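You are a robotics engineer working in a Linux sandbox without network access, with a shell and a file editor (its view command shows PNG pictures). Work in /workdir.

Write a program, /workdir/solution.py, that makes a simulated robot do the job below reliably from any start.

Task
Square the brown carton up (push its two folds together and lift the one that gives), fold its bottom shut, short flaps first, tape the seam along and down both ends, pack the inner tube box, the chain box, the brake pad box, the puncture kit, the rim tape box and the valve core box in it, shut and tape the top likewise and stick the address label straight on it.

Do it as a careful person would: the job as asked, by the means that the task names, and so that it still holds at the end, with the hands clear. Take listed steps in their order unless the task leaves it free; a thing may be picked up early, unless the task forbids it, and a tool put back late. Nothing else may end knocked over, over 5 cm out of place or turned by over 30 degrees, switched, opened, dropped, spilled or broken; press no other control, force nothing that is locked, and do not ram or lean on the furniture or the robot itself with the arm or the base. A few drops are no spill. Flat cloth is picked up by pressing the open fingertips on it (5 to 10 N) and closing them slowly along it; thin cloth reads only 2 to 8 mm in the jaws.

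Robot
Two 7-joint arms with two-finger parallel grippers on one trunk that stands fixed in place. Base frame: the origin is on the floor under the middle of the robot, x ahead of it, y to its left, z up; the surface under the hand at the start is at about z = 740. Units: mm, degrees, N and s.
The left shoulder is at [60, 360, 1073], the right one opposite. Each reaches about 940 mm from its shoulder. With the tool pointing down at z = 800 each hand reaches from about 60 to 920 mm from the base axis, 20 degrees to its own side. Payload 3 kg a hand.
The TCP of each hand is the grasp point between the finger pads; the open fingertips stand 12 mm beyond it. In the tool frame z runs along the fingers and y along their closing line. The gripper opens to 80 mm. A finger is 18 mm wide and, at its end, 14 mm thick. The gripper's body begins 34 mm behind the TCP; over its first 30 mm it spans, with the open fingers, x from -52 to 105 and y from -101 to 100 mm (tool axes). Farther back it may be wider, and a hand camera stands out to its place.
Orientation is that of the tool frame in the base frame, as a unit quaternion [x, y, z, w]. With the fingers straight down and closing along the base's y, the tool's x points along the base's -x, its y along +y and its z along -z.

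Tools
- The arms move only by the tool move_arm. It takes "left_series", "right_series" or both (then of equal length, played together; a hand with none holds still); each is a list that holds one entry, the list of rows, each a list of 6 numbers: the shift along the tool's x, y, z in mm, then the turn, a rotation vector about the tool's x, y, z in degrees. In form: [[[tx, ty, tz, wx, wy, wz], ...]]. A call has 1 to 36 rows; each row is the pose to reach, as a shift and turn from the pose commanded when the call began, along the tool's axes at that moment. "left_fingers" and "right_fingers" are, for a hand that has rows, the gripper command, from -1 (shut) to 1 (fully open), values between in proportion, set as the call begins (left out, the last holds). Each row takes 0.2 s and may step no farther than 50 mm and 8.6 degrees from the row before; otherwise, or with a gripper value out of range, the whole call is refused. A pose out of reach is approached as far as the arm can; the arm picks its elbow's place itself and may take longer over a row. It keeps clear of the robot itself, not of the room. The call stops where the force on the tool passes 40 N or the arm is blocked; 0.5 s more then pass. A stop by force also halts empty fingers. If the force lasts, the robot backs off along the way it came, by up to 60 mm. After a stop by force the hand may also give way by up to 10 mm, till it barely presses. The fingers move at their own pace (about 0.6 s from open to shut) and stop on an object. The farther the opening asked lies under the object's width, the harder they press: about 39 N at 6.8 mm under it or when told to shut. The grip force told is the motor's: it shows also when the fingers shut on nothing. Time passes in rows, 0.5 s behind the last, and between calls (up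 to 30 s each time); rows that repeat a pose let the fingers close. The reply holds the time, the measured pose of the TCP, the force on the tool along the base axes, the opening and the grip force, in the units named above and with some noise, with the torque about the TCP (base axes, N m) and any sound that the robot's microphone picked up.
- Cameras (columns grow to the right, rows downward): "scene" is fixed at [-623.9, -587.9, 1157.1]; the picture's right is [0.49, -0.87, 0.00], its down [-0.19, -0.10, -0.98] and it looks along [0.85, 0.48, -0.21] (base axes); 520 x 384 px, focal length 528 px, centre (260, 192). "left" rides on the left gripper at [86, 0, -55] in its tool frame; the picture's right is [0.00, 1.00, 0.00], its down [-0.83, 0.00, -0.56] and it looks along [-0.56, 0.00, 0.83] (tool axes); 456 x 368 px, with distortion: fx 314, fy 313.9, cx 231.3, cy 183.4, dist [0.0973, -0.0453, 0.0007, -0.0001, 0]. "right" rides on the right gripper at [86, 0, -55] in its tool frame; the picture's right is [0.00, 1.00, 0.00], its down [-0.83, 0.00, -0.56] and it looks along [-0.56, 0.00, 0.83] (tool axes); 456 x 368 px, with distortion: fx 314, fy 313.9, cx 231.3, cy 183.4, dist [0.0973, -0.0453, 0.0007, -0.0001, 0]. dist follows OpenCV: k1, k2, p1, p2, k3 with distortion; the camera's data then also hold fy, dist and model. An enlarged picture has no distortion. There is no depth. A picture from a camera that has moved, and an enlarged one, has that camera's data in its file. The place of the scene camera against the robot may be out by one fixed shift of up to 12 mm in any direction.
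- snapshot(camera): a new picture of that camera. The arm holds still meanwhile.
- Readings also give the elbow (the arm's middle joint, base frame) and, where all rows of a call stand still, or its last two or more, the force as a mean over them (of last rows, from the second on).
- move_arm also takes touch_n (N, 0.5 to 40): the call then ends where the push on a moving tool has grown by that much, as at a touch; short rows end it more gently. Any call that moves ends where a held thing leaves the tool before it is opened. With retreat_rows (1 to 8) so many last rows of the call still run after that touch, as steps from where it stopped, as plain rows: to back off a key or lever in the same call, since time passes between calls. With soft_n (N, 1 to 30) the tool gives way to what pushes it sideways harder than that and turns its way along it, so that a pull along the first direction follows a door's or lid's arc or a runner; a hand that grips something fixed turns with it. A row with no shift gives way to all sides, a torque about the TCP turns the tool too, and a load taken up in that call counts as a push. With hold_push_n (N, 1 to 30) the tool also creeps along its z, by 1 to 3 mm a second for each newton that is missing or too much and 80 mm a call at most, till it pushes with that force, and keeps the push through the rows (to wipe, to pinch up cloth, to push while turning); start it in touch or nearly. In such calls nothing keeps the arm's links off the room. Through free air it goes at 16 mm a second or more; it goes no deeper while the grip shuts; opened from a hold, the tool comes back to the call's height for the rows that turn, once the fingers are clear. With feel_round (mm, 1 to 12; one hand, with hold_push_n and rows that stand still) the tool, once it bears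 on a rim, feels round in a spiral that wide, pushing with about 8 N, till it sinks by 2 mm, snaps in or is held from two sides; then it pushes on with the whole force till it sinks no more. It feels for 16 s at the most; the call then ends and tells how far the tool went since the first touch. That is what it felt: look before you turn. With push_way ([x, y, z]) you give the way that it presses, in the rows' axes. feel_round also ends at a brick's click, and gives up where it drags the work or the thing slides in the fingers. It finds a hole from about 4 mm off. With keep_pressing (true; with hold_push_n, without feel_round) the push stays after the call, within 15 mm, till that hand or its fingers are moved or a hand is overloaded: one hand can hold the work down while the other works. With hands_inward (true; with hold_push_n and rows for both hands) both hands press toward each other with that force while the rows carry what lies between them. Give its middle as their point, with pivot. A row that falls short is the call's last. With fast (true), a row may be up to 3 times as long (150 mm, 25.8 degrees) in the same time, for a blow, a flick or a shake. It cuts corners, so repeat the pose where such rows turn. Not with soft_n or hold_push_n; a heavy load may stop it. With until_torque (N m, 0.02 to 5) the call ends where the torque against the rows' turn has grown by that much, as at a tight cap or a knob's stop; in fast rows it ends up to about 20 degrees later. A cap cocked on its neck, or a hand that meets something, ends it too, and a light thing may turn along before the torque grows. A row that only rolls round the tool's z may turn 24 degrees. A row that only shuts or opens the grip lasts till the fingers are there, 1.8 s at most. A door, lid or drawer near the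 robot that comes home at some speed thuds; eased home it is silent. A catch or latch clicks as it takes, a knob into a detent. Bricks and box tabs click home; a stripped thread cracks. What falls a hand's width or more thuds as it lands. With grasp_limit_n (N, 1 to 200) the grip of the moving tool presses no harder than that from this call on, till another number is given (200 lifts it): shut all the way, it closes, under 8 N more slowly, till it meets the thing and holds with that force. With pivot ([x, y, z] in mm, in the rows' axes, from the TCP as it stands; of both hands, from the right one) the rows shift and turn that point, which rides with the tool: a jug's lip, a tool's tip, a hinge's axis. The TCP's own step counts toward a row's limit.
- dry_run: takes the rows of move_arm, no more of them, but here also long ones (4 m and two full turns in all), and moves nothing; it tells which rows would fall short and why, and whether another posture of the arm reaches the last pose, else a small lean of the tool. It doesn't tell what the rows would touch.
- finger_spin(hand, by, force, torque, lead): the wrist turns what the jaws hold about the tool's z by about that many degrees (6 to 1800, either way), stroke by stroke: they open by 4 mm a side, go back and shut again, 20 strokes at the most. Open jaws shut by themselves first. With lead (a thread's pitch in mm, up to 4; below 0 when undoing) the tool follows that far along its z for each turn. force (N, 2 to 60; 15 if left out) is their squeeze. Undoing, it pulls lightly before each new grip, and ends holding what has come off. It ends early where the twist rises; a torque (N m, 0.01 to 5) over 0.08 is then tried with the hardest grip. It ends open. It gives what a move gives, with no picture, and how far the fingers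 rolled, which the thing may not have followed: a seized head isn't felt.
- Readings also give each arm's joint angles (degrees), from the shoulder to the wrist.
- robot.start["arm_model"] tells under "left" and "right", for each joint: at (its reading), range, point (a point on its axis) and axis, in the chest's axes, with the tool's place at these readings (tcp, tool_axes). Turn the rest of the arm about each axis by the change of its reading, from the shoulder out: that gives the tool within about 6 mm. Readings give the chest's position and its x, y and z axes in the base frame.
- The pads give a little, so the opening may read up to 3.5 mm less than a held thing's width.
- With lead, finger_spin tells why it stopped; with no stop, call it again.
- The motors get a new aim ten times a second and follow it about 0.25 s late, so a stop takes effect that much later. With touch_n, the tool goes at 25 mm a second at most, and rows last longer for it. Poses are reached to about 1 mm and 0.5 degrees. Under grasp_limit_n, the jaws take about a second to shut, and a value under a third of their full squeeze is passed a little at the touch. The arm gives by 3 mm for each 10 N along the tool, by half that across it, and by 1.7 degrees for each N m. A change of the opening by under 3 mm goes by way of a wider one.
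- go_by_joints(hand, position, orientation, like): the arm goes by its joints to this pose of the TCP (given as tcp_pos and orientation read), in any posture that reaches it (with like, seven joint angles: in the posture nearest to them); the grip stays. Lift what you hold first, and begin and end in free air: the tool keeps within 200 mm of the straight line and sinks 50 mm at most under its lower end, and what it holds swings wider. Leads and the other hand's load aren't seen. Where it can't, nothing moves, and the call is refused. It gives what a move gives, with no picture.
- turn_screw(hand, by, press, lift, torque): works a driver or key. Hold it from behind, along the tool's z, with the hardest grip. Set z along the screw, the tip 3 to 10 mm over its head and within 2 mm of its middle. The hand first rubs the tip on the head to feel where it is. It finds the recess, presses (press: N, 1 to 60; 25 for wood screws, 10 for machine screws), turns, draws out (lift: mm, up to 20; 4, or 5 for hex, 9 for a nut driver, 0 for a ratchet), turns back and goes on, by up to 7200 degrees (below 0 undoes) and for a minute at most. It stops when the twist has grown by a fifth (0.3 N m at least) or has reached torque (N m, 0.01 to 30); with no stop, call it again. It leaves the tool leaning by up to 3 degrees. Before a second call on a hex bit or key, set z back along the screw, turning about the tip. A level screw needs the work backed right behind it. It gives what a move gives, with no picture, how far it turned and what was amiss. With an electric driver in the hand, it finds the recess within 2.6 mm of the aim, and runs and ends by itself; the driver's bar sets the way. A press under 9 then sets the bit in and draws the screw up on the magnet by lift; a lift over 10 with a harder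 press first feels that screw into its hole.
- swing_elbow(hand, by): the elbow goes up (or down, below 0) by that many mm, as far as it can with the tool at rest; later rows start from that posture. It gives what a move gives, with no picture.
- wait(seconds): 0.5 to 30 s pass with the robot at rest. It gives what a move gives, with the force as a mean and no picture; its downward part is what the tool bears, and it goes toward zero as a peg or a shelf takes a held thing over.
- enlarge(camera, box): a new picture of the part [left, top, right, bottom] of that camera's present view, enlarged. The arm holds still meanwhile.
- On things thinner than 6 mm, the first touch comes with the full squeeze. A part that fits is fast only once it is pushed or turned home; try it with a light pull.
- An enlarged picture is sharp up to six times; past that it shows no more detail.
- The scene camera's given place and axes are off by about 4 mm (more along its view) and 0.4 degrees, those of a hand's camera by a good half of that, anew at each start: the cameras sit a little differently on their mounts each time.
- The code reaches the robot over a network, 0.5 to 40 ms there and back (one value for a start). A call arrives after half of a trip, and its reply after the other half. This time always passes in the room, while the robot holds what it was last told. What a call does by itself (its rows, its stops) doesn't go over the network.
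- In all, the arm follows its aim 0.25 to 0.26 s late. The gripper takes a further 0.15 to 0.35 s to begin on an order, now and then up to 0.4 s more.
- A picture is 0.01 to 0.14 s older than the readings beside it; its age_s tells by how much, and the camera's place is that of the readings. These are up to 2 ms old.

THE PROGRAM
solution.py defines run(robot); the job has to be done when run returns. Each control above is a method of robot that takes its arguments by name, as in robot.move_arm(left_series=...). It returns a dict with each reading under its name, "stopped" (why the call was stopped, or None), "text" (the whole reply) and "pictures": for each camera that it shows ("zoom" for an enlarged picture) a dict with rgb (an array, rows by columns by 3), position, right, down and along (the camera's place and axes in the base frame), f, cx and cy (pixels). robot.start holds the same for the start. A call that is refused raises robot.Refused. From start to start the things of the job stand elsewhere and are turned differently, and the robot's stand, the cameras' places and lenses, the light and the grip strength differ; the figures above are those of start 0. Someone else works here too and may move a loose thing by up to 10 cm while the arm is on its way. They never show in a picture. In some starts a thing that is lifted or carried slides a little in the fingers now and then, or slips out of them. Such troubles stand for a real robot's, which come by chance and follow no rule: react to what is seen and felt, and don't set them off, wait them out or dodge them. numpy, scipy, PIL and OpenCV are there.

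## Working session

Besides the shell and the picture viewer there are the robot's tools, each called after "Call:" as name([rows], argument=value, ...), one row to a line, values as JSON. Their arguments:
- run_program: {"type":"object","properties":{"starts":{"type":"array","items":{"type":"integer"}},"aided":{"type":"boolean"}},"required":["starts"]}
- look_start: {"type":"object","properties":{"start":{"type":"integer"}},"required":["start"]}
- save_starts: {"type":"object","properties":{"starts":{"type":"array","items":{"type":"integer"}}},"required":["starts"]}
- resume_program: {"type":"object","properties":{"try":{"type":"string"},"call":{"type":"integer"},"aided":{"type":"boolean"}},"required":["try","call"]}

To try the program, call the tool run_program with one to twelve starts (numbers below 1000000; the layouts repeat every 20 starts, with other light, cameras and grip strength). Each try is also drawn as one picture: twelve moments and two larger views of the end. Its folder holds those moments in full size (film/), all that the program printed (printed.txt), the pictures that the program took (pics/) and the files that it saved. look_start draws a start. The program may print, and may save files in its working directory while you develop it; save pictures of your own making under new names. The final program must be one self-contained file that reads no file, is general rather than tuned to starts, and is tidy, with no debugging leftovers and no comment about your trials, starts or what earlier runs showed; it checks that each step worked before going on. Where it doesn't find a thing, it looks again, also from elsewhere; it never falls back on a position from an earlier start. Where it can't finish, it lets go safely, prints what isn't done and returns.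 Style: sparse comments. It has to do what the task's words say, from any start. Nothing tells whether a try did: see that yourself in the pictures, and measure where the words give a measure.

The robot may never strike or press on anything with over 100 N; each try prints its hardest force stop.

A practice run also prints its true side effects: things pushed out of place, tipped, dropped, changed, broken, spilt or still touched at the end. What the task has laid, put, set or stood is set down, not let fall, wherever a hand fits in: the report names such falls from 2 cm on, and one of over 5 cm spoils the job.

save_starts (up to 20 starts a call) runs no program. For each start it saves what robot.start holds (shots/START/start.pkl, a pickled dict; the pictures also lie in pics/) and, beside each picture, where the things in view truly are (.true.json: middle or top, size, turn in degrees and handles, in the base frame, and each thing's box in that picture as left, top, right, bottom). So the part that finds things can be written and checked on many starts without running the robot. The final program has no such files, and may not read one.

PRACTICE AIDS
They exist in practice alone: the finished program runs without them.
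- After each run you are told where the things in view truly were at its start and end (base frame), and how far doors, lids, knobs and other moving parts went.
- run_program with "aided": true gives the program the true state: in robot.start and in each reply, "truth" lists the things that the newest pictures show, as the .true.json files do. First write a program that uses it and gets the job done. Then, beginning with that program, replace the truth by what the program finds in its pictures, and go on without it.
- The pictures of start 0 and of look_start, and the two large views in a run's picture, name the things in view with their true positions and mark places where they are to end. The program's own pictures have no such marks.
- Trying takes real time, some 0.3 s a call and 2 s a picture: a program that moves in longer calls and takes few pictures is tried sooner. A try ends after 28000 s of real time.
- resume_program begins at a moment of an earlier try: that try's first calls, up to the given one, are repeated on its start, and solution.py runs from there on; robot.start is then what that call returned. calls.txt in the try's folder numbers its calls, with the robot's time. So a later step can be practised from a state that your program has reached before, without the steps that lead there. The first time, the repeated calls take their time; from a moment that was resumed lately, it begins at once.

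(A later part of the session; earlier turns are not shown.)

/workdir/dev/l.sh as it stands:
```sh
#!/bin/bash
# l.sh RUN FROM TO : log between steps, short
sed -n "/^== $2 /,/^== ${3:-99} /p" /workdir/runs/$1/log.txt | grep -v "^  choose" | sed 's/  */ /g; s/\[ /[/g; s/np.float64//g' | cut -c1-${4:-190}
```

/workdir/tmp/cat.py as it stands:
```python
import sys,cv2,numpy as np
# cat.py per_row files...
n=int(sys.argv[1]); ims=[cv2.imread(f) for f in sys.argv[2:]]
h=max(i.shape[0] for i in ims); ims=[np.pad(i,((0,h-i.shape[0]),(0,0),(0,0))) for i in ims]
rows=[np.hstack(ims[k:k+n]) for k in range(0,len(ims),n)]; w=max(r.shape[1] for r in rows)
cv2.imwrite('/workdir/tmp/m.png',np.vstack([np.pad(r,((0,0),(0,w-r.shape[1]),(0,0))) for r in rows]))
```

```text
truly, at the start (base frame, mm): brown carton middle [404.0, 204.0, 742.0], turned -82.0 degrees; inner tube box middle [377.0, 395.0, 761.0], turned 9.0 degrees; brown carton inside top [360.0, 198.0, 818.0], turned -82.0 degrees; chain box middle [406.0, 530.0, 754.0], turned -107.0 degrees; brake pad box middle [512.0, 382.0, 755.0], turned 7.0 degrees; puncture kit middle [612.0, 189.0, 751.0], turned 119.0 degrees; rim tape box middle [594.0, 298.0, 752.0], turned -118.0 degrees; valve core box middle [692.0, 466.0, 752.0], turned -10.0 degrees; address label middle [488.0, -325.0, 815.0], turned -84.0 degrees; brown carton back top flap middle [512.0, 67.0, 751.0], turned to 0.0 degrees (shut 90.0, open 0.0); red tape gun middle [483.0, -126.0, 769.0], turned 5.0 degrees; leaflet middle [787.0, 151.0, 873.0], turned -94.0 degrees; brown carton back wall middle [424.0, 55.0, 751.0], turned to 178.0 degrees (shut 90.0, open 0.0); brown carton left wall middle [400.0, 239.0, 748.0], turned to 2.0 degrees (shut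 90.0, open 0.0); brown carton left bottom flap middle [316.0, 228.0, 748.0], turned to 0.0 degrees (shut 90.0, open 0.0); brown carton left top flap middle [484.0, 250.0, 748.0], turned to 0.0 degrees (shut 90.0, open 0.0)
truly, at the end (base frame, mm): brown carton middle [515.0, 105.0, 792.0], turned -160.0 degrees; address label middle [504.0, 149.0, 845.0], turned -70.0 degrees; brown carton back top flap middle [479.0, 215.0, 843.0], turned to 90.2 degrees (shut 90.0, open 0.0); brown carton front top flap middle [502.0, 141.0, 843.0], turned to 90.2 degrees (shut 90.0, open 0.0); brown carton left top flap middle [559.0, 203.0, 839.0], turned to 89.9 degrees (shut 90.0, open 0.0); brown carton right top flap middle [421.0, 152.0, 839.0], turned to 89.9 degrees (shut 90.0, open 0.0); brown carton back wall middle [466.0, 251.0, 792.0], turned to 89.0 degrees (shut 90.0, open 0.0); brown carton left wall middle [596.0, 215.0, 792.0], turned to 91.0 degrees (shut 90.0, open 0.0); brown carton right wall middle [385.0, 140.0, 792.0], turned to 91.0 degrees (shut 90.0, open 0.0); red tape gun middle [486.0, -127.0, 769.0], turned 5.0 degrees; leaflet middle [787.0, 151.0, 873.0], turned -94.0 degrees; sprocket spacer middle [553.0, 605.0, 755.0], turned -90.0 degrees
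truly, parts that move: brown carton back top flap turns from 90 (shut) to 0 (open) degrees: 0 at the start, -118.3 to 90.3 on the way, 90.2 at the end; brown carton back wall turns from 90 (shut) to 0 (open) degrees: 178 at the start, 45.7 to 178 on the way, 89 at the end; brown carton left wall turns from 90 (shut) to 0 (open) degrees: 2 at the start, 2 to 134.3 on the way, 91 at the end; brown carton left bottom flap turns from 90 (shut) to 0 (open) degrees: 0 at the start, 0 to 164.6 on the way, 89.7 at the end; brown carton left top flap turns from 90 (shut) to 0 (open) degrees: 0 at the start, -125.7 to 136.4 on the way, 89.9 at the end; brown carton front bottom flap turns from 90 (shut) to 0 (open) degrees: 0 at the start, 0 to 90.3 on the way, 90 at the end; brown carton front top flap turns from 90 (shut) to 0 (open) degrees: 0 at the start, -114.7 to 90.5 on the way, 90.2 at the end; brown carton right wall turns from 90 (shut) to 0 (open) degrees: 2 at the start, 2 to 92.4 on the way, 91 at the end
pack the inner tube box: stopped in row 11 (left hand): the held thing left the tool; the commanded pose is now the measured one
pack the inner tube box: stopped in row 11 (left hand): the held thing left the tool; the commanded pose is now the measured one
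The carton is packed, taped and labelled.

start 506: the program ran to its end; ended at 777 s after 451 calls; force stops 0; side effects: none; picture: runs/099_start506/film.png
truly, at the start (base frame, mm): brown carton middle [523.0, 50.0, 742.0], turned -90.0 degrees; inner tube box middle [485.0, 224.0, 761.0], turned -27.0 degrees; brown carton inside top [478.0, 50.0, 818.0], turned -90.0 degrees; chain box middle [431.0, 352.0, 754.0], turned 154.0 degrees; brake pad box middle [736.0, 32.0, 755.0], turned -70.0 degrees; puncture kit middle [566.0, 339.0, 751.0], turned -139.0 degrees; rim tape box middle [756.0, 309.0, 752.0], turned 124.0 degrees; valve core box middle [705.0, 174.0, 752.0], turned -65.0 degrees; address label middle [523.0, -460.0, 815.0], turned -90.0 degrees; brown carton back wall middle [523.0, -100.0, 751.0], turned to 178.0 degrees (shut 90.0, open 0.0); brown carton back bottom flap middle [434.0, -100.0, 751.0], turned to 0.0 degrees (shut 90.0, open 0.0); brown carton back top flap middle [612.0, -100.0, 751.0], turned to 0.0 degrees (shut 90.0, open 0.0); brown carton left wall middle [523.0, 85.0, 748.0], turned to 2.0 degrees (shut 90.0, open 0.0); brown carton front bottom flap middle [434.0, 50.0, 742.0], turned to 0.0 degrees (shut 90.0, open 0.0); brown carton front top flap middle [612.0, 50.0, 742.0], turned to 0.0 degrees (shut 90.0, open 0.0); sprocket spacer middle [653.0, 455.0, 755.0], turned -90.0 degrees
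truly, at the end (base frame, mm): brown carton middle [538.0, 15.0, 792.0], turned -163.0 degrees; address label middle [536.0, 62.0, 845.0], turned -72.0 degrees; brown carton front top flap middle [527.0, 51.0, 843.0], turned to 90.2 degrees (shut 90.0, open 0.0); brown carton back top flap middle [503.0, 125.0, 843.0], turned to 90.2 degrees (shut 90.0, open 0.0); brown carton right top flap middle [444.0, 67.0, 839.0], turned to 89.9 degrees (shut 90.0, open 0.0); brown carton left top flap middle [585.0, 110.0, 839.0], turned to 89.9 degrees (shut 90.0, open 0.0); brown carton back wall middle [492.0, 161.0, 792.0], turned to 90.5 degrees (shut 90.0, open 0.0); brown carton right wall middle [408.0, 55.0, 792.0], turned to 89.5 degrees (shut 90.0, open 0.0); brown carton left wall middle [622.0, 121.0, 792.0], turned to 89.5 degrees (shut 90.0, open 0.0); red tape gun middle [560.0, -313.0, 769.0], turned 2.0 degrees; sprocket spacer middle [653.0, 455.0, 755.0], turned -90.0 degrees
truly, parts that move: brown carton back wall turns from 90 (shut) to 0 (open) degrees: 178 at the start, 45.8 to 178 on the way, 90.5 at the end; brown carton back bottom flap turns from 90 (shut) to 0 (open) degrees: 0 at the start, 0 to 90.3 on the way, 90 at the end; brown carton back top flap turns from 90 (shut) to 0 (open) degrees: 0 at the start, -119.4 to 90.3 on the way, 90.2 at the end; brown carton left wall turns from 90 (shut) to 0 (open) degrees: 2 at the start, 2 to 134.2 on the way, 89.5 at the end; brown carton front bottom flap turns from 90 (shut) to 0 (open) degrees: 0 at the start, 0 to 90.3 on the way, 90 at the end; brown carton front top flap turns from 90 (shut) to 0 (open) degrees: 0 at the start, -117.8 to 90.3 on the way, 90.2 at the end; brown carton right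 bottom flap turns from 90 (shut) to 0 (open) degrees: -0 at the start, -0 to 163.8 on the way, 89.7 at the end; brown carton right wall turns from 90 (shut) to 0 (open) degrees: 2 at the start, 2 to 91.7 on the way, 89.5 at the end
The carton is packed, taped and labelled.

start 507: the program ran to its end; ended at 777 s after 443 calls; force stops 0; side effects: none; picture: runs/099_start507/film.png
truly, at the start (base frame, mm): brown carton middle [523.0, 50.0, 742.0], turned -90.0 degrees; inner tube box middle [421.0, 241.0, 761.0], turned -175.0 degrees; brown carton inside top [478.0, 50.0, 818.0], turned -90.0 degrees; chain box middle [464.0, 352.0, 754.0], turned -82.0 degrees; brake pad box middle [733.0, 84.0, 755.0], turned -125.0 degrees; puncture kit middle [541.0, 359.0, 751.0], turned 92.0 degrees; rim tape box middle [610.0, 285.0, 752.0], turned 105.0 degrees; valve core box middle [765.0, 272.0, 752.0], turned 12.0 degrees; address label middle [523.0, -460.0, 815.0], turned -90.0 degrees; brown carton back wall middle [523.0, -100.0, 751.0], turned to 178.0 degrees (shut 90.0, open 0.0); brown carton back bottom flap middle [434.0, -100.0, 751.0], turned to 0.0 degrees (shut 90.0, open 0.0); brown carton left bottom flap middle [438.0, 85.0, 748.0], turned to 0.0 degrees (shut 90.0, open 0.0); brown carton right wall middle [523.0, -135.0, 744.0], turned to 2.0 degrees (shut 90.0, open 0.0); brown carton right bottom flap middle [438.0, -135.0, 744.0], turned to -0.0 degrees (shut 90.0, open 0.0); brown carton left wall middle [523.0, 85.0, 748.0], turned to 2.0 degrees (shut 90.0, open 0.0); brown carton front bottom flap middle [434.0, 50.0, 742.0], turned to 0.0 degrees (shut 90.0, open 0.0)
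truly, at the end (base frame, mm): brown carton middle [518.0, 17.0, 792.0], turned -163.0 degrees; address label middle [507.0, 62.0, 845.0], turned -73.0 degrees; brown carton front top flap middle [506.0, 53.0, 843.0], turned to 90.2 degrees (shut 90.0, open 0.0); brown carton back top flap middle [482.0, 127.0, 843.0], turned to 90.1 degrees (shut 90.0, open 0.0); brown carton left top flap middle [565.0, 112.0, 839.0], turned to 89.8 degrees (shut 90.0, open 0.0); brown carton right top flap middle [424.0, 68.0, 839.0], turned to 89.8 degrees (shut 90.0, open 0.0); brown carton back wall middle [471.0, 163.0, 792.0], turned to 90.3 degrees (shut 90.0, open 0.0); brown carton left wall middle [601.0, 124.0, 792.0], turned to 89.7 degrees (shut 90.0, open 0.0); brown carton right wall middle [388.0, 56.0, 792.0], turned to 89.7 degrees (shut 90.0, open 0.0); red tape gun middle [554.0, -323.0, 769.0], turned 0.0 degrees; sprocket spacer middle [653.0, 455.0, 755.0], turned -90.0 degrees
truly, parts that move: brown carton back wall turns from 90 (shut) to 0 (open) degrees: 178 at the start, 45.5 to 178 on the way, 90.3 at the end; brown carton back bottom flap turns from 90 (shut) to 0 (open) degrees: 0 at the start, 0 to 90.3 on the way, 90 at the end; brown carton left bottom flap turns from 90 (shut) to 0 (open) degrees: 0 at the start, 0 to 165.7 on the way, 89.7 at the end; brown carton right wall turns from 90 (shut) to 0 (open) degrees: 2 at the start, 2 to 134.5 on the way, 89.7 at the end; brown carton right bottom flap turns from 90 (shut) to 0 (open) degrees: -0 at the start, -0 to 163.4 on the way, 89.7 at the end; brown carton left wall turns from 90 (shut) to 0 (open) degrees: 2 at the start, 2 to 134.5 on the way, 89.7 at the end; brown carton front bottom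 flap turns from 90 (shut) to 0 (open) degrees: 0 at the start, 0 to 90.3 on the way, 90 at the end; brown carton right top flap turns from 90 (shut) to 0 (open) degrees: -0 at the start, -128.1 to 136 on the way, 89.8 at the end
The carton is packed, taped and labelled.

start 513: the program ran to its end; ended at 788 s after 450 calls; force stops 0; side effects: none; picture: runs/099_start513/film.png
truly, at the start (base frame, mm): brown carton middle [525.0, 167.0, 742.0], turned -70.0 degrees; inner tube box middle [465.0, 456.0, 761.0], turned 90.0 degrees; brown carton inside top [483.0, 152.0, 818.0], turned -70.0 degrees; chain box middle [368.0, 450.0, 754.0], turned 26.0 degrees; brake pad box middle [662.0, 454.0, 755.0], turned 1.0 degrees; puncture kit middle [693.0, 345.0, 751.0], turned -44.0 degrees; rim tape box middle [501.0, 344.0, 752.0], turned -154.0 degrees; valve core box middle [563.0, 467.0, 752.0], turned 43.0 degrees; address label middle [434.0, -353.0, 815.0], turned -100.0 degrees; sprocket spacer middle [603.0, 555.0, 755.0], turned -90.0 degrees; brown carton back wall middle [577.0, 26.0, 751.0], turned to 178.0 degrees (shut 90.0, open 0.0); brown carton back top flap middle [660.0, 57.0, 751.0], turned to 0.0 degrees (shut 90.0, open 0.0); red tape gun middle [557.0, -188.0, 769.0], turned 4.0 degrees; brown carton back bottom flap middle [494.0, -4.0, 751.0], turned to 0.0 degrees (shut 90.0, open 0.0); twelve-tooth sprocket middle [613.0, 640.0, 756.0], turned -90.0 degrees; sprocket spacer middle [678.0, 555.0, 755.0], turned -90.0 degrees
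truly, at the end (base frame, mm): brown carton middle [516.0, 87.0, 792.0], turned -164.0 degrees; address label middle [507.0, 133.0, 845.0], turned -70.0 degrees; brown carton front top flap middle [505.0, 124.0, 843.0], turned to 90.2 degrees (shut 90.0, open 0.0); brown carton back top flap middle [481.0, 198.0, 843.0], turned to 90.1 degrees (shut 90.0, open 0.0); brown carton right top flap middle [422.0, 140.0, 839.0], turned to 89.9 degrees (shut 90.0, open 0.0); brown carton left top flap middle [564.0, 181.0, 839.0], turned to 89.9 degrees (shut 90.0, open 0.0); brown carton back wall middle [470.0, 234.0, 792.0], turned to 91.0 degrees (shut 90.0, open 0.0); brown carton right wall middle [385.0, 129.0, 792.0], turned to 89.0 degrees (shut 90.0, open 0.0); brown carton left wall middle [600.0, 193.0, 792.0], turned to 89.0 degrees (shut 90.0, open 0.0); red tape gun middle [564.0, -186.0, 769.0], turned 2.0 degrees; sprocket spacer middle [603.0, 555.0, 755.0], turned -90.0 degrees
truly, parts that move: brown carton back wall turns from 90 (shut) to 0 (open) degrees: 178 at the start, 47.5 to 178 on the way, 91 at the end; brown carton back top flap turns from 90 (shut) to 0 (open) degrees: 0 at the start, -118.3 to 90.3 on the way, 90.1 at the end; brown carton back bottom flap turns from 90 (shut) to 0 (open) degrees: 0 at the start, 0 to 90 on the way, 90 at the end; brown carton left bottom flap turns from 90 (shut) to 0 (open) degrees: 0 at the start, 0 to 161.2 on the way, 89.7 at the end; brown carton left wall turns from 90 (shut) to 0 (open) degrees: 2 at the start, 2 to 132.5 on the way, 89 at the end; brown carton front bottom flap turns from 90 (shut) to 0 (open) degrees: 0 at the start, 0 to 90 on the way, 90 at the end; brown carton left top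 flap turns from 90 (shut) to 0 (open) degrees: 0 at the start, -122.1 to 133.2 on the way, 89.9 at the end; brown carton front top flap turns from 90 (shut) to 0 (open) degrees: 0 at the start, -114.8 to 90.5 on the way, 90.2 at the end
The carton is packed, taped and labelled.

start 517: the program ran to its end; ended at 775 s after 449 calls; force stops 0; side effects: none; picture: runs/099_start517/film.png
truly, at the start (base frame, mm): brown carton middle [494.0, 114.0, 742.0], turned -94.0 degrees; inner tube box middle [506.0, 412.0, 761.0], turned 74.0 degrees; brown carton inside top [449.0, 117.0, 818.0], turned -94.0 degrees; chain box middle [378.0, 412.0, 754.0], turned -131.0 degrees; brake pad box middle [405.0, 295.0, 755.0], turned -66.0 degrees; puncture kit middle [636.0, 325.0, 751.0], turned 147.0 degrees; rim tape box middle [701.0, 116.0, 752.0], turned -53.0 degrees; valve core box middle [729.0, 320.0, 752.0], turned -17.0 degrees; address label middle [509.0, -413.0, 815.0], turned -75.0 degrees; brown carton back wall middle [484.0, -36.0, 751.0], turned to 178.0 degrees (shut 90.0, open 0.0); brown carton back bottom flap middle [396.0, -30.0, 751.0], turned to 0.0 degrees (shut 90.0, open 0.0); brown carton back top flap middle [573.0, -41.0, 751.0], turned to 0.0 degrees (shut 90.0, open 0.0); red tape gun middle [539.0, -227.0, 769.0], turned 7.0 degrees; brown carton front bottom flap middle [405.0, 119.0, 742.0], turned to 0.0 degrees (shut 90.0, open 0.0); brown carton front top flap middle [582.0, 108.0, 742.0], turned to 0.0 degrees (shut 90.0, open 0.0); brown carton left wall middle [496.0, 149.0, 748.0], turned to 2.0 degrees (shut 90.0, open 0.0)
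truly, at the end (base frame, mm): brown carton middle [559.0, 36.0, 792.0], turned -163.0 degrees; address label middle [551.0, 81.0, 845.0], turned -73.0 degrees; brown carton front top flap middle [548.0, 73.0, 843.0], turned to 90.2 degrees (shut 90.0, open 0.0); brown carton back top flap middle [521.0, 145.0, 843.0], turned to 90.1 degrees (shut 90.0, open 0.0); brown carton right top flap middle [464.0, 89.0, 839.0], turned to 89.9 degrees (shut 90.0, open 0.0); brown carton left top flap middle [606.0, 129.0, 839.0], turned to 89.9 degrees (shut 90.0, open 0.0); brown carton back wall middle [510.0, 182.0, 792.0], turned to 92.1 degrees (shut 90.0, open 0.0); brown carton right wall middle [428.0, 77.0, 792.0], turned to 87.9 degrees (shut 90.0, open 0.0); brown carton left wall middle [642.0, 141.0, 792.0], turned to 87.9 degrees (shut 90.0, open 0.0); red tape gun middle [540.0, -235.0, 769.0], turned 5.0 degrees; brown carton back bottom flap middle [521.0, 145.0, 742.0], turned to 90.0 degrees (shut 90.0, open 0.0); sprocket spacer middle [603.0, 505.0, 755.0], turned -90.0 degrees; sprocket spacer middle [678.0, 505.0, 755.0], turned -90.0 degrees
truly, parts that move: brown carton back wall turns from 90 (shut) to 0 (open) degrees: 178 at the start, 45 to 178 on the way, 92.1 at the end; brown carton back bottom flap turns from 90 (shut) to 0 (open) degrees: 0 at the start, 0 to 90.3 on the way, 90 at the end; brown carton back top flap turns from 90 (shut) to 0 (open) degrees: 0 at the start, -118.6 to 90.3 on the way, 90.1 at the end; brown carton front bottom flap turns from 90 (shut) to 0 (open) degrees: 0 at the start, 0 to 90.3 on the way, 90 at the end; brown carton front top flap turns from 90 (shut) to 0 (open) degrees: 0 at the start, -113.9 to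 90.4 on the way, 90.2 at the end; brown carton left wall turns from 90 (shut) to 0 (open) degrees: 2 at the start, 2 to 135 on the way, 87.9 at the end; brown carton left bottom flap turns from 90 (shut) to 0 (open) degrees: 0 at the start, 0 to 163.4 on the way, 89.7 at the end; brown carton left top flap turns from 90 (shut) to 0 (open) degrees: 0 at the start, -122.9 to 130.7 on the way, 89.9 at the end
The carton is packed, taped and labelled.

start 512: the program ran to its end; ended at 452 s after 263 calls; force stops 0; side effects: none; picture: runs/099_start512/film.png
truly, at the start (base frame, mm): inner tube box middle [337.0, 233.0, 761.0], turned -1.0 degrees; brown carton inside top [346.0, 24.0, 818.0], turned -76.0 degrees; chain box middle [337.0, 345.0, 754.0], turned 37.0 degrees; brake pad box middle [599.0, 81.0, 755.0], turned -121.0 degrees; puncture kit middle [481.0, 350.0, 751.0], turned -135.0 degrees; rim tape box middle [460.0, 236.0, 752.0], turned -105.0 degrees; valve core box middle [653.0, 254.0, 752.0], turned 71.0 degrees; address label middle [454.0, -465.0, 815.0], turned -77.0 degrees; brown carton back top flap middle [511.0, -90.0, 751.0], turned to 0.0 degrees (shut 90.0, open 0.0); brown carton back wall middle [425.0, -111.0, 751.0], turned to 178.0 degrees (shut 90.0, open 0.0); red tape gun middle [435.0, -288.0, 769.0], turned -1.0 degrees; sprocket spacer middle [553.0, 455.0, 755.0], turned -90.0 degrees; brown carton right bottom flap middle [351.0, -165.0, 744.0], turned to -0.0 degrees (shut 90.0, open 0.0); brown carton back bottom flap middle [339.0, -132.0, 751.0], turned to 0.0 degrees (shut 90.0, open 0.0); sprocket spacer middle [628.0, 455.0, 755.0], turned -90.0 degrees; leaflet middle [788.0,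 -58.0, 873.0], turned -91.0 degrees
truly, at the end (base frame, mm): brown carton middle [583.0, -103.0, 866.0], turned -177.0 degrees; inner tube box middle [337.0, 233.0, 761.0], turned -1.0 degrees; brown carton inside top [587.0, -180.0, 911.0], turned -177.0 degrees; chain box middle [337.0, 345.0, 754.0], turned 37.0 degrees; brake pad box middle [629.0, 58.0, 758.0], turned -126.0 degrees; puncture kit middle [481.0, 350.0, 751.0], turned -135.0 degrees; rim tape box middle [460.0, 236.0, 752.0], turned -105.0 degrees; valve core box middle [653.0, 254.0, 752.0], turned 71.0 degrees; address label middle [454.0, -465.0, 815.0], turned -77.0 degrees; brown carton front bottom flap middle [585.0, -142.0, 917.0], turned to 90.3 degrees (shut 90.0, open 0.0); brown carton back bottom flap middle [586.0, -219.0, 917.0], turned to 90.2 degrees (shut 90.0, open 0.0); brown carton left bottom flap middle [659.0, -176.0, 913.0], turned to 90.0 degrees (shut 90.0, open 0.0); brown carton right bottom flap middle [512.0, -185.0, 913.0], turned to 90.0 degrees (shut 90.0, open 0.0); brown carton back wall middle [588.0, -257.0, 866.0], turned to 91.2 degrees (shut 90.0, open 0.0); brown carton left wall middle [697.0, -175.0, 866.0], turned to 88.8 degrees (shut 90.0, open 0.0); brown carton right wall middle [474.0, -186.0, 866.0], turned to 88.8 degrees (shut 90.0, open 0.0)
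truly, parts that move: brown carton back top flap turns from 90 (shut) to 0 (open) degrees: 0 at the start, 0 to 5.6 on the way, 5.6 at the end; brown carton back wall turns from 90 (shut) to 0 (open) degrees: 178 at the start, 45 to 178 on the way, 91.2 at the end; brown carton right bottom flap turns from 90 (shut) to 0 (open) degrees: -0 at the start, -0 to 165.4 on the way, 90 at the end; brown carton back bottom flap turns from 90 (shut) to 0 (open) degrees: 0 at the start, 0 to 90.3 on the way, 90.2 at the end; brown carton right top flap turns from 90 (shut) to 0 (open) degrees: -0 at the start, -0 to 1.3 on the way, 1.3 at the end; brown carton front top flap turns from 90 (shut) to 0 (open) degrees: 0 at the start, 0 to 0.6 on the way, 0.6 at the end; brown carton left top flap turns from 90 (shut) to 0 (open) degrees: 0 at the start, 0 to 0 on the way, 0 at the end; brown carton left wall turns from 90 (shut) to 0 (open) degrees: 2 at the start, 2 to 135 on the way, 88.8 at the end
fold the long bottom flaps: the left hand fell short of a pose
fold the long bottom flaps: the long flaps do not stay in
tape the bottom: stopped in row 4 (right hand): the arm was blocked (arm near the robot's body); the commanded pose is now the measured one
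tape the bottom: the left hand fell short of a pose
tape the bottom: the left hand fell short of a pose
tape the bottom: the left hand fell short of a pose
tape the bottom: the left hand fell short of a pose
tape the bottom: the left hand fell short of a pose
tape the bottom: the left hand fell short of a pose
Stopped, because the left hand fell short of a pose. Not done: tape the bottom; turn it upright; open the top flaps; pack the puncture kit; pack the rim tape box; pack the valve core box; pack the brake pad box; pack the inner tube box; pack the chain box; look at the carton; fold the short top flaps; move it within reach of the tape gun; fold the long top flaps; tape the top; stick the label on; press the label down

start 510: the program ran to its end; ended at 851 s after 510 calls; force stops 2, the hardest at 44 N; side effects: none; picture: runs/099_start510/film.png
truly, at the start (base frame, mm): brown carton middle [517.0, 91.0, 742.0], turned -87.0 degrees; inner tube box middle [454.0, 287.0, 761.0], turned 22.0 degrees; brown carton inside top [473.0, 89.0, 818.0], turned -87.0 degrees; chain box middle [464.0, 405.0, 754.0], turned 116.0 degrees; brake pad box middle [619.0, 280.0, 755.0], turned -121.0 degrees; puncture kit middle [743.0, 306.0, 751.0], turned 57.0 degrees; rim tape box middle [691.0, 189.0, 752.0], turned -67.0 degrees; valve core box middle [562.0, 428.0, 752.0], turned 51.0 degrees; address label middle [471.0, -412.0, 815.0], turned -84.0 degrees; brown carton left bottom flap middle [431.0, 122.0, 748.0], turned to 0.0 degrees (shut 90.0, open 0.0); brown carton left wall middle [515.0, 127.0, 748.0], turned to 2.0 degrees (shut 90.0, open 0.0); brown carton back bottom flap middle [437.0, -63.0, 751.0], turned to 0.0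 degrees (shut 90.0, open 0.0); brown carton back wall middle [526.0, -58.0, 751.0], turned to 178.0 degrees (shut 90.0, open 0.0); brown carton front bottom flap middle [429.0, 87.0, 742.0], turned to 0.0 degrees (shut 90.0, open 0.0); brown carton left top flap middle [600.0, 131.0, 748.0], turned to 0.0 degrees (shut 90.0, open 0.0); sprocket spacer middle [653.0, 505.0, 755.0], turned -90.0 degrees
truly, at the end (base frame, mm): brown carton middle [537.0, 59.0, 792.0], turned -163.0 degrees; address label middle [533.0, 99.0, 845.0], turned -74.0 degrees; brown carton front top flap middle [526.0, 96.0, 843.0], turned to 90.1 degrees (shut 90.0, open 0.0); brown carton back top flap middle [502.0, 169.0, 843.0], turned to 90.1 degrees (shut 90.0, open 0.0); brown carton right top flap middle [443.0, 112.0, 839.0], turned to 89.8 degrees (shut 90.0, open 0.0); brown carton left top flap middle [584.0, 153.0, 839.0], turned to 89.8 degrees (shut 90.0, open 0.0); brown carton back wall middle [491.0, 206.0, 792.0], turned to 90.8 degrees (shut 90.0, open 0.0); brown carton right wall middle [407.0, 100.0, 792.0], turned to 89.2 degrees (shut 90.0, open 0.0); brown carton left wall middle [621.0, 165.0, 792.0], turned to 89.2 degrees (shut 90.0, open 0.0); brown carton front bottom flap middle [526.0, 96.0, 742.0], turned to 90.0 degrees (shut 90.0, open 0.0); red tape gun middle [565.0, -233.0, 769.0], turned -10.0 degrees; sprocket spacer middle [653.0, 505.0, 755.0], turned -90.0 degrees
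truly, parts that move: brown carton left bottom flap turns from 90 (shut) to 0 (open) degrees: 0 at the start, 0 to 160.8 on the way, 89.7 at the end; brown carton left wall turns from 90 (shut) to 0 (open) degrees: 2 at the start, 2 to 135 on the way, 89.2 at the end; brown carton back bottom flap turns from 90 (shut) to 0 (open) degrees: 0 at the start, 0 to 90.1 on the way, 90 at the end; brown carton back wall turns from 90 (shut) to 0 (open) degrees: 178 at the start, 45 to 178 on the way, 90.8 at the end; brown carton front bottom flap turns from 90 (shut) to 0 (open) degrees: 0 at the start, 0 to 90.3 on the way, 90 at the end; brown carton left top flap turns from 90 (shut) to 0 (open) degrees: 0 at the start, -124.4 to 128.6 on the way, 89.8 at the end; brown carton right bottom flap turns from 90 (shut) to 0 (open) degrees: -0 at the start, -0 to 165.5 on the way, 89.7 at the end; brown carton right wall turns from 90 (shut) to 0 (open) degrees: 2 at the start, 2 to 91.5 on the way, 89.2 at the end
square the carton: stopped in row 20 (left hand): the force on the tool passed its limit at 44 N (the readings are from after the stop); the commanded pose is now the measured one
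square the carton: stopped in row 3 (left hand): the force on the tool passed its limit at 40 N (the readings are from after the stop); the commanded pose is now the measured one
The carton is packed, taped and labelled.

start 518: the program ran to its end; ended at 850 s after 498 calls; force stops 1, the hardest at 40 N; side effects: none; picture: runs/099_start518/film.png
truly, at the start (base frame, mm): brown carton middle [606.0, 203.0, 742.0], turned -79.0 degrees; inner tube box middle [784.0, 269.0, 761.0], turned -107.0 degrees; brown carton inside top [562.0, 194.0, 818.0], turned -79.0 degrees; chain box middle [499.0, 507.0, 754.0], turned -104.0 degrees; brake pad box middle [577.0, 378.0, 755.0], turned 142.0 degrees; puncture kit middle [727.0, 404.0, 751.0], turned -47.0 degrees; rim tape box middle [829.0, 399.0, 752.0], turned -122.0 degrees; valve core box middle [726.0, 484.0, 752.0], turned -177.0 degrees; address label middle [505.0, -300.0, 815.0], turned -91.0 degrees; red tape gun middle [632.0, -141.0, 769.0], turned 1.0 degrees; brown carton right wall middle [641.0, 21.0, 744.0], turned to 2.0 degrees (shut 90.0, open 0.0); brown carton back wall middle [634.0, 56.0, 751.0], turned to 178.0 degrees (shut 90.0, open 0.0); brown carton back top flap middle [722.0, 72.0, 751.0], turned to 0.0 degrees (shut 90.0, open 0.0); brown carton right bottom flap middle [558.0, 5.0, 744.0], turned to -0.0 degrees (shut 90.0, open 0.0); brown carton back bottom flap middle [547.0, 39.0, 751.0], turned to 0.0 degrees (shut 90.0, open 0.0); brown carton front top flap middle [693.0, 220.0, 742.0], turned to 0.0 degrees (shut 90.0, open 0.0)
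truly, at the end (base frame, mm): brown carton middle [543.0, 60.0, 792.0], turned -162.0 degrees; address label middle [530.0, 103.0, 845.0], turned -74.0 degrees; brown carton front top flap middle [531.0, 97.0, 843.0], turned to 90.2 degrees (shut 90.0, open 0.0); brown carton back top flap middle [507.0, 170.0, 843.0], turned to 90.2 degrees (shut 90.0, open 0.0); brown carton right top flap middle [449.0, 111.0, 839.0], turned to 89.9 degrees (shut 90.0, open 0.0); brown carton left top flap middle [589.0, 156.0, 839.0], turned to 89.9 degrees (shut 90.0, open 0.0); brown carton back wall middle [495.0, 206.0, 792.0], turned to 90.3 degrees (shut 90.0, open 0.0); brown carton right wall middle [413.0, 99.0, 792.0], turned to 89.7 degrees (shut 90.0, open 0.0); brown carton left wall middle [626.0, 168.0, 792.0], turned to 89.7 degrees (shut 90.0, open 0.0); red tape gun middle [637.0, -145.0, 769.0], turned 0.0 degrees; label feeder middle [531.0, -301.0, 777.0], turned -91.0 degrees
truly, parts that move: brown carton right wall turns from 90 (shut) to 0 (open) degrees: 2 at the start, 2 to 133.4 on the way, 89.7 at the end; brown carton back wall turns from 90 (shut) to 0 (open) degrees: 178 at the start, 46.6 to 178 on the way, 90.3 at the end; brown carton back top flap turns from 90 (shut) to 0 (open) degrees: 0 at the start, -119 to 90.3 on the way, 90.2 at the end; brown carton right bottom flap turns from 90 (shut) to 0 (open) degrees: -0 at the start, -0 to 163.5 on the way, 89.7 at the end; brown carton back bottom flap turns from 90 (shut) to 0 (open) degrees: 0 at the start, 0 to 90.3 on the way, 90 at the end; brown carton front top flap turns from 90 (shut) to 0 (open) degrees: 0 at the start, -114.1 to 90.6 on the way, 90.2 at the end; brown carton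 left bottom flap turns from 90 (shut) to 0 (open) degrees: 0 at the start, 0 to 161.9 on the way, 89.7 at the end; brown carton front bottom flap turns from 90 (shut) to 0 (open) degrees: 0 at the start, 0 to 90.3 on the way, 90 at the end
pack the inner tube box: the inner tube box is not in the hand
The carton is packed, taped and labelled.

start 519: the program ran to its end; ended at 796 s after 463 calls; force stops 0; side effects: none; picture: runs/099_start519/film.png
truly, at the start (base frame, mm): brown carton middle [468.0, -6.0, 742.0], turned -74.0 degrees; inner tube box middle [367.0, 181.0, 761.0], turned -21.0 degrees; brown carton inside top [425.0, -18.0, 818.0], turned -74.0 degrees; chain box middle [392.0, 328.0, 754.0], turned -167.0 degrees; brake pad box middle [490.0, 229.0, 755.0], turned -118.0 degrees; puncture kit middle [651.0, 139.0, 751.0], turned 78.0 degrees; rim tape box middle [646.0, 29.0, 752.0], turned 59.0 degrees; valve core box middle [618.0, 270.0, 752.0], turned -134.0 degrees; address label middle [500.0, -518.0, 815.0], turned -85.0 degrees; brown carton back wall middle [509.0, -150.0, 751.0], turned to 178.0 degrees (shut 90.0, open 0.0); brown carton back top flap middle [594.0, -126.0, 751.0], turned to 0.0 degrees (shut 90.0, open 0.0); brown carton back bottom flap middle [423.0, -175.0, 751.0], turned to 0.0 degrees (shut 90.0, open 0.0); brown carton right bottom flap middle [437.0, -207.0, 744.0], turned to -0.0 degrees (shut 90.0, open 0.0); red tape gun middle [497.0, -330.0, 769.0], turned -9.0 degrees; brown carton front top flap middle [553.0, 18.0, 742.0], turned to 0.0 degrees (shut 90.0, open 0.0); brown carton left wall middle [458.0, 28.0, 748.0], turned to 2.0 degrees (shut 90.0, open 0.0)
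truly, at the end (base frame, mm): brown carton middle [512.0, -28.0, 792.0], turned -163.0 degrees; address label middle [511.0, 15.0, 845.0], turned -75.0 degrees; brown carton back top flap middle [477.0, 82.0, 843.0], turned to 90.2 degrees (shut 90.0, open 0.0); brown carton front top flap middle [501.0, 9.0, 843.0], turned to 90.2 degrees (shut 90.0, open 0.0); brown carton left top flap middle [559.0, 66.0, 839.0], turned to 89.9 degrees (shut 90.0, open 0.0); brown carton right top flap middle [418.0, 24.0, 839.0], turned to 89.9 degrees (shut 90.0, open 0.0); brown carton back wall middle [465.0, 119.0, 792.0], turned to 90.7 degrees (shut 90.0, open 0.0); brown carton left wall middle [596.0, 78.0, 792.0], turned to 89.3 degrees (shut 90.0, open 0.0); brown carton right wall middle [382.0, 13.0, 792.0], turned to 89.3 degrees (shut 90.0, open 0.0); red tape gun middle [495.0, -330.0, 769.0], turned -11.0 degrees; sprocket spacer middle [603.0, 405.0, 755.0], turned -90.0 degrees; sprocket spacer middle [678.0, 405.0, 755.0], turned -90.0 degrees
truly, parts that move: brown carton back wall turns from 90 (shut) to 0 (open) degrees: 178 at the start, 46.5 to 178 on the way, 90.7 at the end; brown carton back top flap turns from 90 (shut) to 0 (open) degrees: 0 at the start, -117.7 to 90.3 on the way, 90.2 at the end; brown carton back bottom flap turns from 90 (shut) to 0 (open) degrees: 0 at the start, 0 to 90 on the way, 90 at the end; brown carton right bottom flap turns from 90 (shut) to 0 (open) degrees: -0 at the start, -0 to 163.1 on the way, 89.7 at the end; brown carton front top flap turns from 90 (shut) to 0 (open) degrees: 0 at the start, -117.4 to 90.5 on the way, 90.2 at the end; brown carton left wall turns from 90 (shut) to 0 (open) degrees: 2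 at the start, 2 to 133.5 on the way, 89.3 at the end; brown carton left top flap turns from 90 (shut) to 0 (open) degrees: 0 at the start, -123.7 to 132.3 on the way, 89.9 at the end; brown carton left bottom flap turns from 90 (shut) to 0 (open) degrees: 0 at the start, 0 to 161.5 on the way, 89.7 at the end
The carton is packed, taped and labelled.
```

```bash
cd /workdir; cp -r src tmp/src_099; cp solution.py tmp/final_099.py; ls runs/099_start512 runs/099_start512/pics | head -120 | tr '\n' ' '; sed -n 60,150p runs/099_start512/calls.txt | cut -c1-100 | head -12; dev/l.sh 098_start472 2 6 200 | grep -E "plan|find|==|go_b"; for r in 091_start352 092_start412 093_start452; do dev/l.sh $r 4 5 200 | grep -E "plan"; done; dev/l.sh 098_start472 5 6 220
```

```text
runs/099_start512: calls.txt film film.png pics printed.txt solution.py  runs/099_start512/pics: 000_left.json 000_left.png 000_right.json 000_right.png 000_scene.json 000_scene.png 002_left.json 002_left.png 003_right.json 003_right.png 005_left.json 005_left.png 006_right.json 006_right.png 009_left.json 009_left.png 012_left.json 012_left.png 015_left.json 015_left.png 016_right.json 016_right.png 027_left.json 027_left.png 028_right.json 028_right.png 032_left.json 032_left.png 033_right.json 033_right.png 048_left.json 048_left.png 049_right.json 049_right.png 067_left.json 067_left.png 068_right.json 068_right.png 076_left.json 076_left.png 077_right.json 077_right.png 089_left.json 089_left.png 090_right.json 090_right.png 099_left.json 099_left.png 100_right.json 100_right.png 111_left.json 111_left.png 112_right.json 112_right.png 116_left.json 116_left.png 117_right.json 117_right.png 126_left.json 126_left.png 127_right.json 127_right.png 134_right.json 134_right.png 139_right.json 139_right.png 146_right.json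 146_right.png 150_left.json 150_left.png 160_right.json 160_right.png 229_left.json 229_left.png 230_right.json 230_right.png 242_left.json 242_left.png 243_right.json 243_right.png 254_left.json 254_left.png 255_right.json 255_right.png 266_left.json 266_left.png 267_right.json 267_right.png 278_left.json 278_left.png 279_right.json 279_right.png 289_left.json 289_left.png 290_right.json 290_right.png 301_left.json 301_left.png 302_right.json 302_right.png 60 111.6 s move_arm
61 111.6 s snapshot
62 111.7 s snapshot
63 114.3 s move_arm
64 115.6 s move_arm
65 117.2 s move_arm
66 118.3 s move_arm
67 124.2 s move_arm
68 125.6 s move_arm
69 127.0 s move_arm
70 128.3 s move_arm
71 131.4 s move_arm
== 2 stand it bottom up (call 40, 67s)
 plan [468. -88. 96.] cost 0.3 0.3s
 43 go_b 74s r [442 -256 998] F[-0.6 -0.3 -1.1] g72 [6, -26, 0, 164, 84, 40, -155] 
 55 find_carton [467.6 -86.1 97.3 1.7 -5.9 -10.1 0.2 0.2] 0.3s
== 3 fold the short bottom flaps (call 55, 96s)
 62 find_carton [467.4 -86.9 96.9 1. 90.9 89.1 0.6 -0. ] 0.3s
== 4 move it within reach of the tape gun (call 62, 113s)
 plan [556. -66. 18.] cost 29.8 0.7s
 73 find_carton [557. -64.2 18.2 -0.4 90.9 89.1 0.9 -2. ] 0.2s
== 5 fold the long bottom flaps (call 73, 133s)
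 81 find_carton [555.2 -63.1 18. -0.1 90.9 89.1 44.6 45.7] 0.2s
== 6 tape the bottom (call 81, 146s)
 plan [534. -88. 18.] cost 18.6 0.7s
 plan [534. -88. 18.] cost 17.8 1.2s
 plan [534. -88. 18.] cost 18.5 0.8s
== 5 fold the long bottom flaps (call 73, 133s)
 74 move 136s l [525 38 1034] F[-0.2 -0.4 -0.5] g60 r [593 -170 1033] F[-0.3 -0.1 1. ] g60 
 75 move 137s l [525 39 974] F[-0.7 -1. 0.5] g60 r [593 -171 972] F[0. 0.3 0.8] g60 
 76 move 140s l [549 -34 938] F[-1.1 5. 4.8] g60 [31, 19, 7, 117, 8, 34, -41] r [571 -104 938] F[2.6 -5.5 8.1] g60 [7, 17, 10, 120, 49, 56, -125] 
 77 move 141s l [549 -34 935] F[-1.2 3.4 6.1] g60 r [571 -103 934] F[1.2 -5.2 6.9] g60 
 78 move 143s l [533 12 984] F[-0.7 -0.3 0.2] g60 r [582 -144 977] F[-0.8 0.6 0.2] g60 
 79 move 146s l [557 101 1145] F[-0.4 -0.3 -0.4] g80 [23, 0, 4, 108, 2, 72, -64] r [559 -229 1143] F[0.6 -0.4 0.5] g80 [6, -8, 8, 117, 3, 71, -77] 
 81 find_carton [555.2 -63.1 18. -0.1 90.9 89.1 44.6 45.7] 0.2s
== 6 tape the bottom (call 81, 146s)
```

View /workdir/runs/099_start512/film.png

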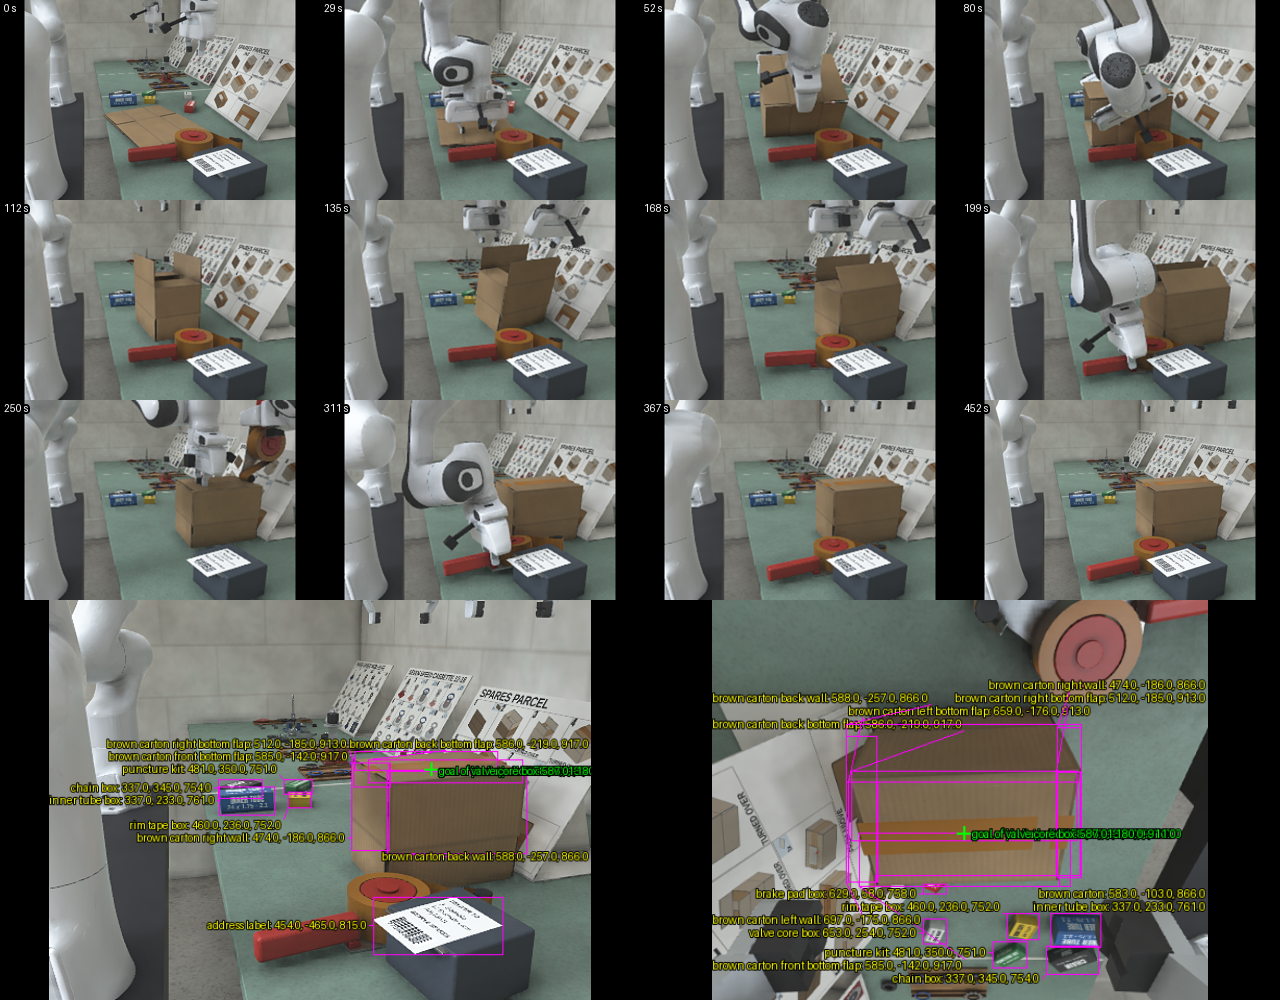

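```bash
cd /workdir; P=runs/099_start512/pics; python3 tmp/cat.py 4 $P/009_left.png $P/067_left.png $P/076_left.png $P/077_right.png $P/089_left.png $P/090_right.png $P/099_left.png $P/100_right.png $P/111_left.png $P/112_right.png $P/126_left.png $P/127_right.png; cat $P/089_left.json | cut -c1-700; sed -n 70,112p runs/099_start512/calls.txt | tr '\n' ';'; cat tmp/rv.py
```

```text
{"position": [556.9, 183.1, 1194.2], "right": [1.0, 0.003, -0.0045], "down": [0.005, -0.8075, 0.5898], "along": [-0.0019, -0.5898, -0.8075], "f": 314.0, "cx": 231.3, "cy": 183.4, "fy": 313.9, "dist": [0.0973, -0.0453, 0.0007, -0.0001, 0], "model": "radial", "age_s": 0.024}
70 128.3 s move_arm;71 131.4 s move_arm;72 131.5 s snapshot;73 131.5 s snapshot;74 134.9 s move_arm;75 135.8 s move_arm;76 140.2 s move_arm;77 142.1 s move_arm;78 143.9 s move_arm;79 146.6 s move_arm;80 146.7 s snapshot;81 146.7 s snapshot;82 149.9 s move_arm;83 150.7 s move_arm;84 151.5 s go_by_joints;85 152.7 s move_arm;86 155.8 s move_arm;87 157.0 s move_arm;88 159.1 s move_arm;89 161.9 s move_arm;90 161.9 s snapshot;91 162.0 s snapshot;92 163.4 s move_arm;93 164.1 s move_arm;94 165.5 s move_arm;95 165.5 s snapshot;96 165.6 s snapshot;97 168.3 s move_arm;98 169.2 s move_arm;99 172.4 s move_arm;100 173.5 s move_arm;101 175.7 s move_arm;102 178.2 s move_arm;103 178.2 s snapshot;104 178.3 s snapshot;105 180.4 s move_arm;106 183.9 s move_arm;107 184.7 s move_arm;108 187.1 s go_by_joints;109 188.8 s move_arm;110 188.9 s snapshot;111 191.0 s move_arm;112 191.7 s move_arm;exec(open('/workdir/tmp/o.py').read())
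def views(f): return [View(p,t,g,hidden=h) for p,t,g,h in pickle.load(open(f,'rb'))]
```

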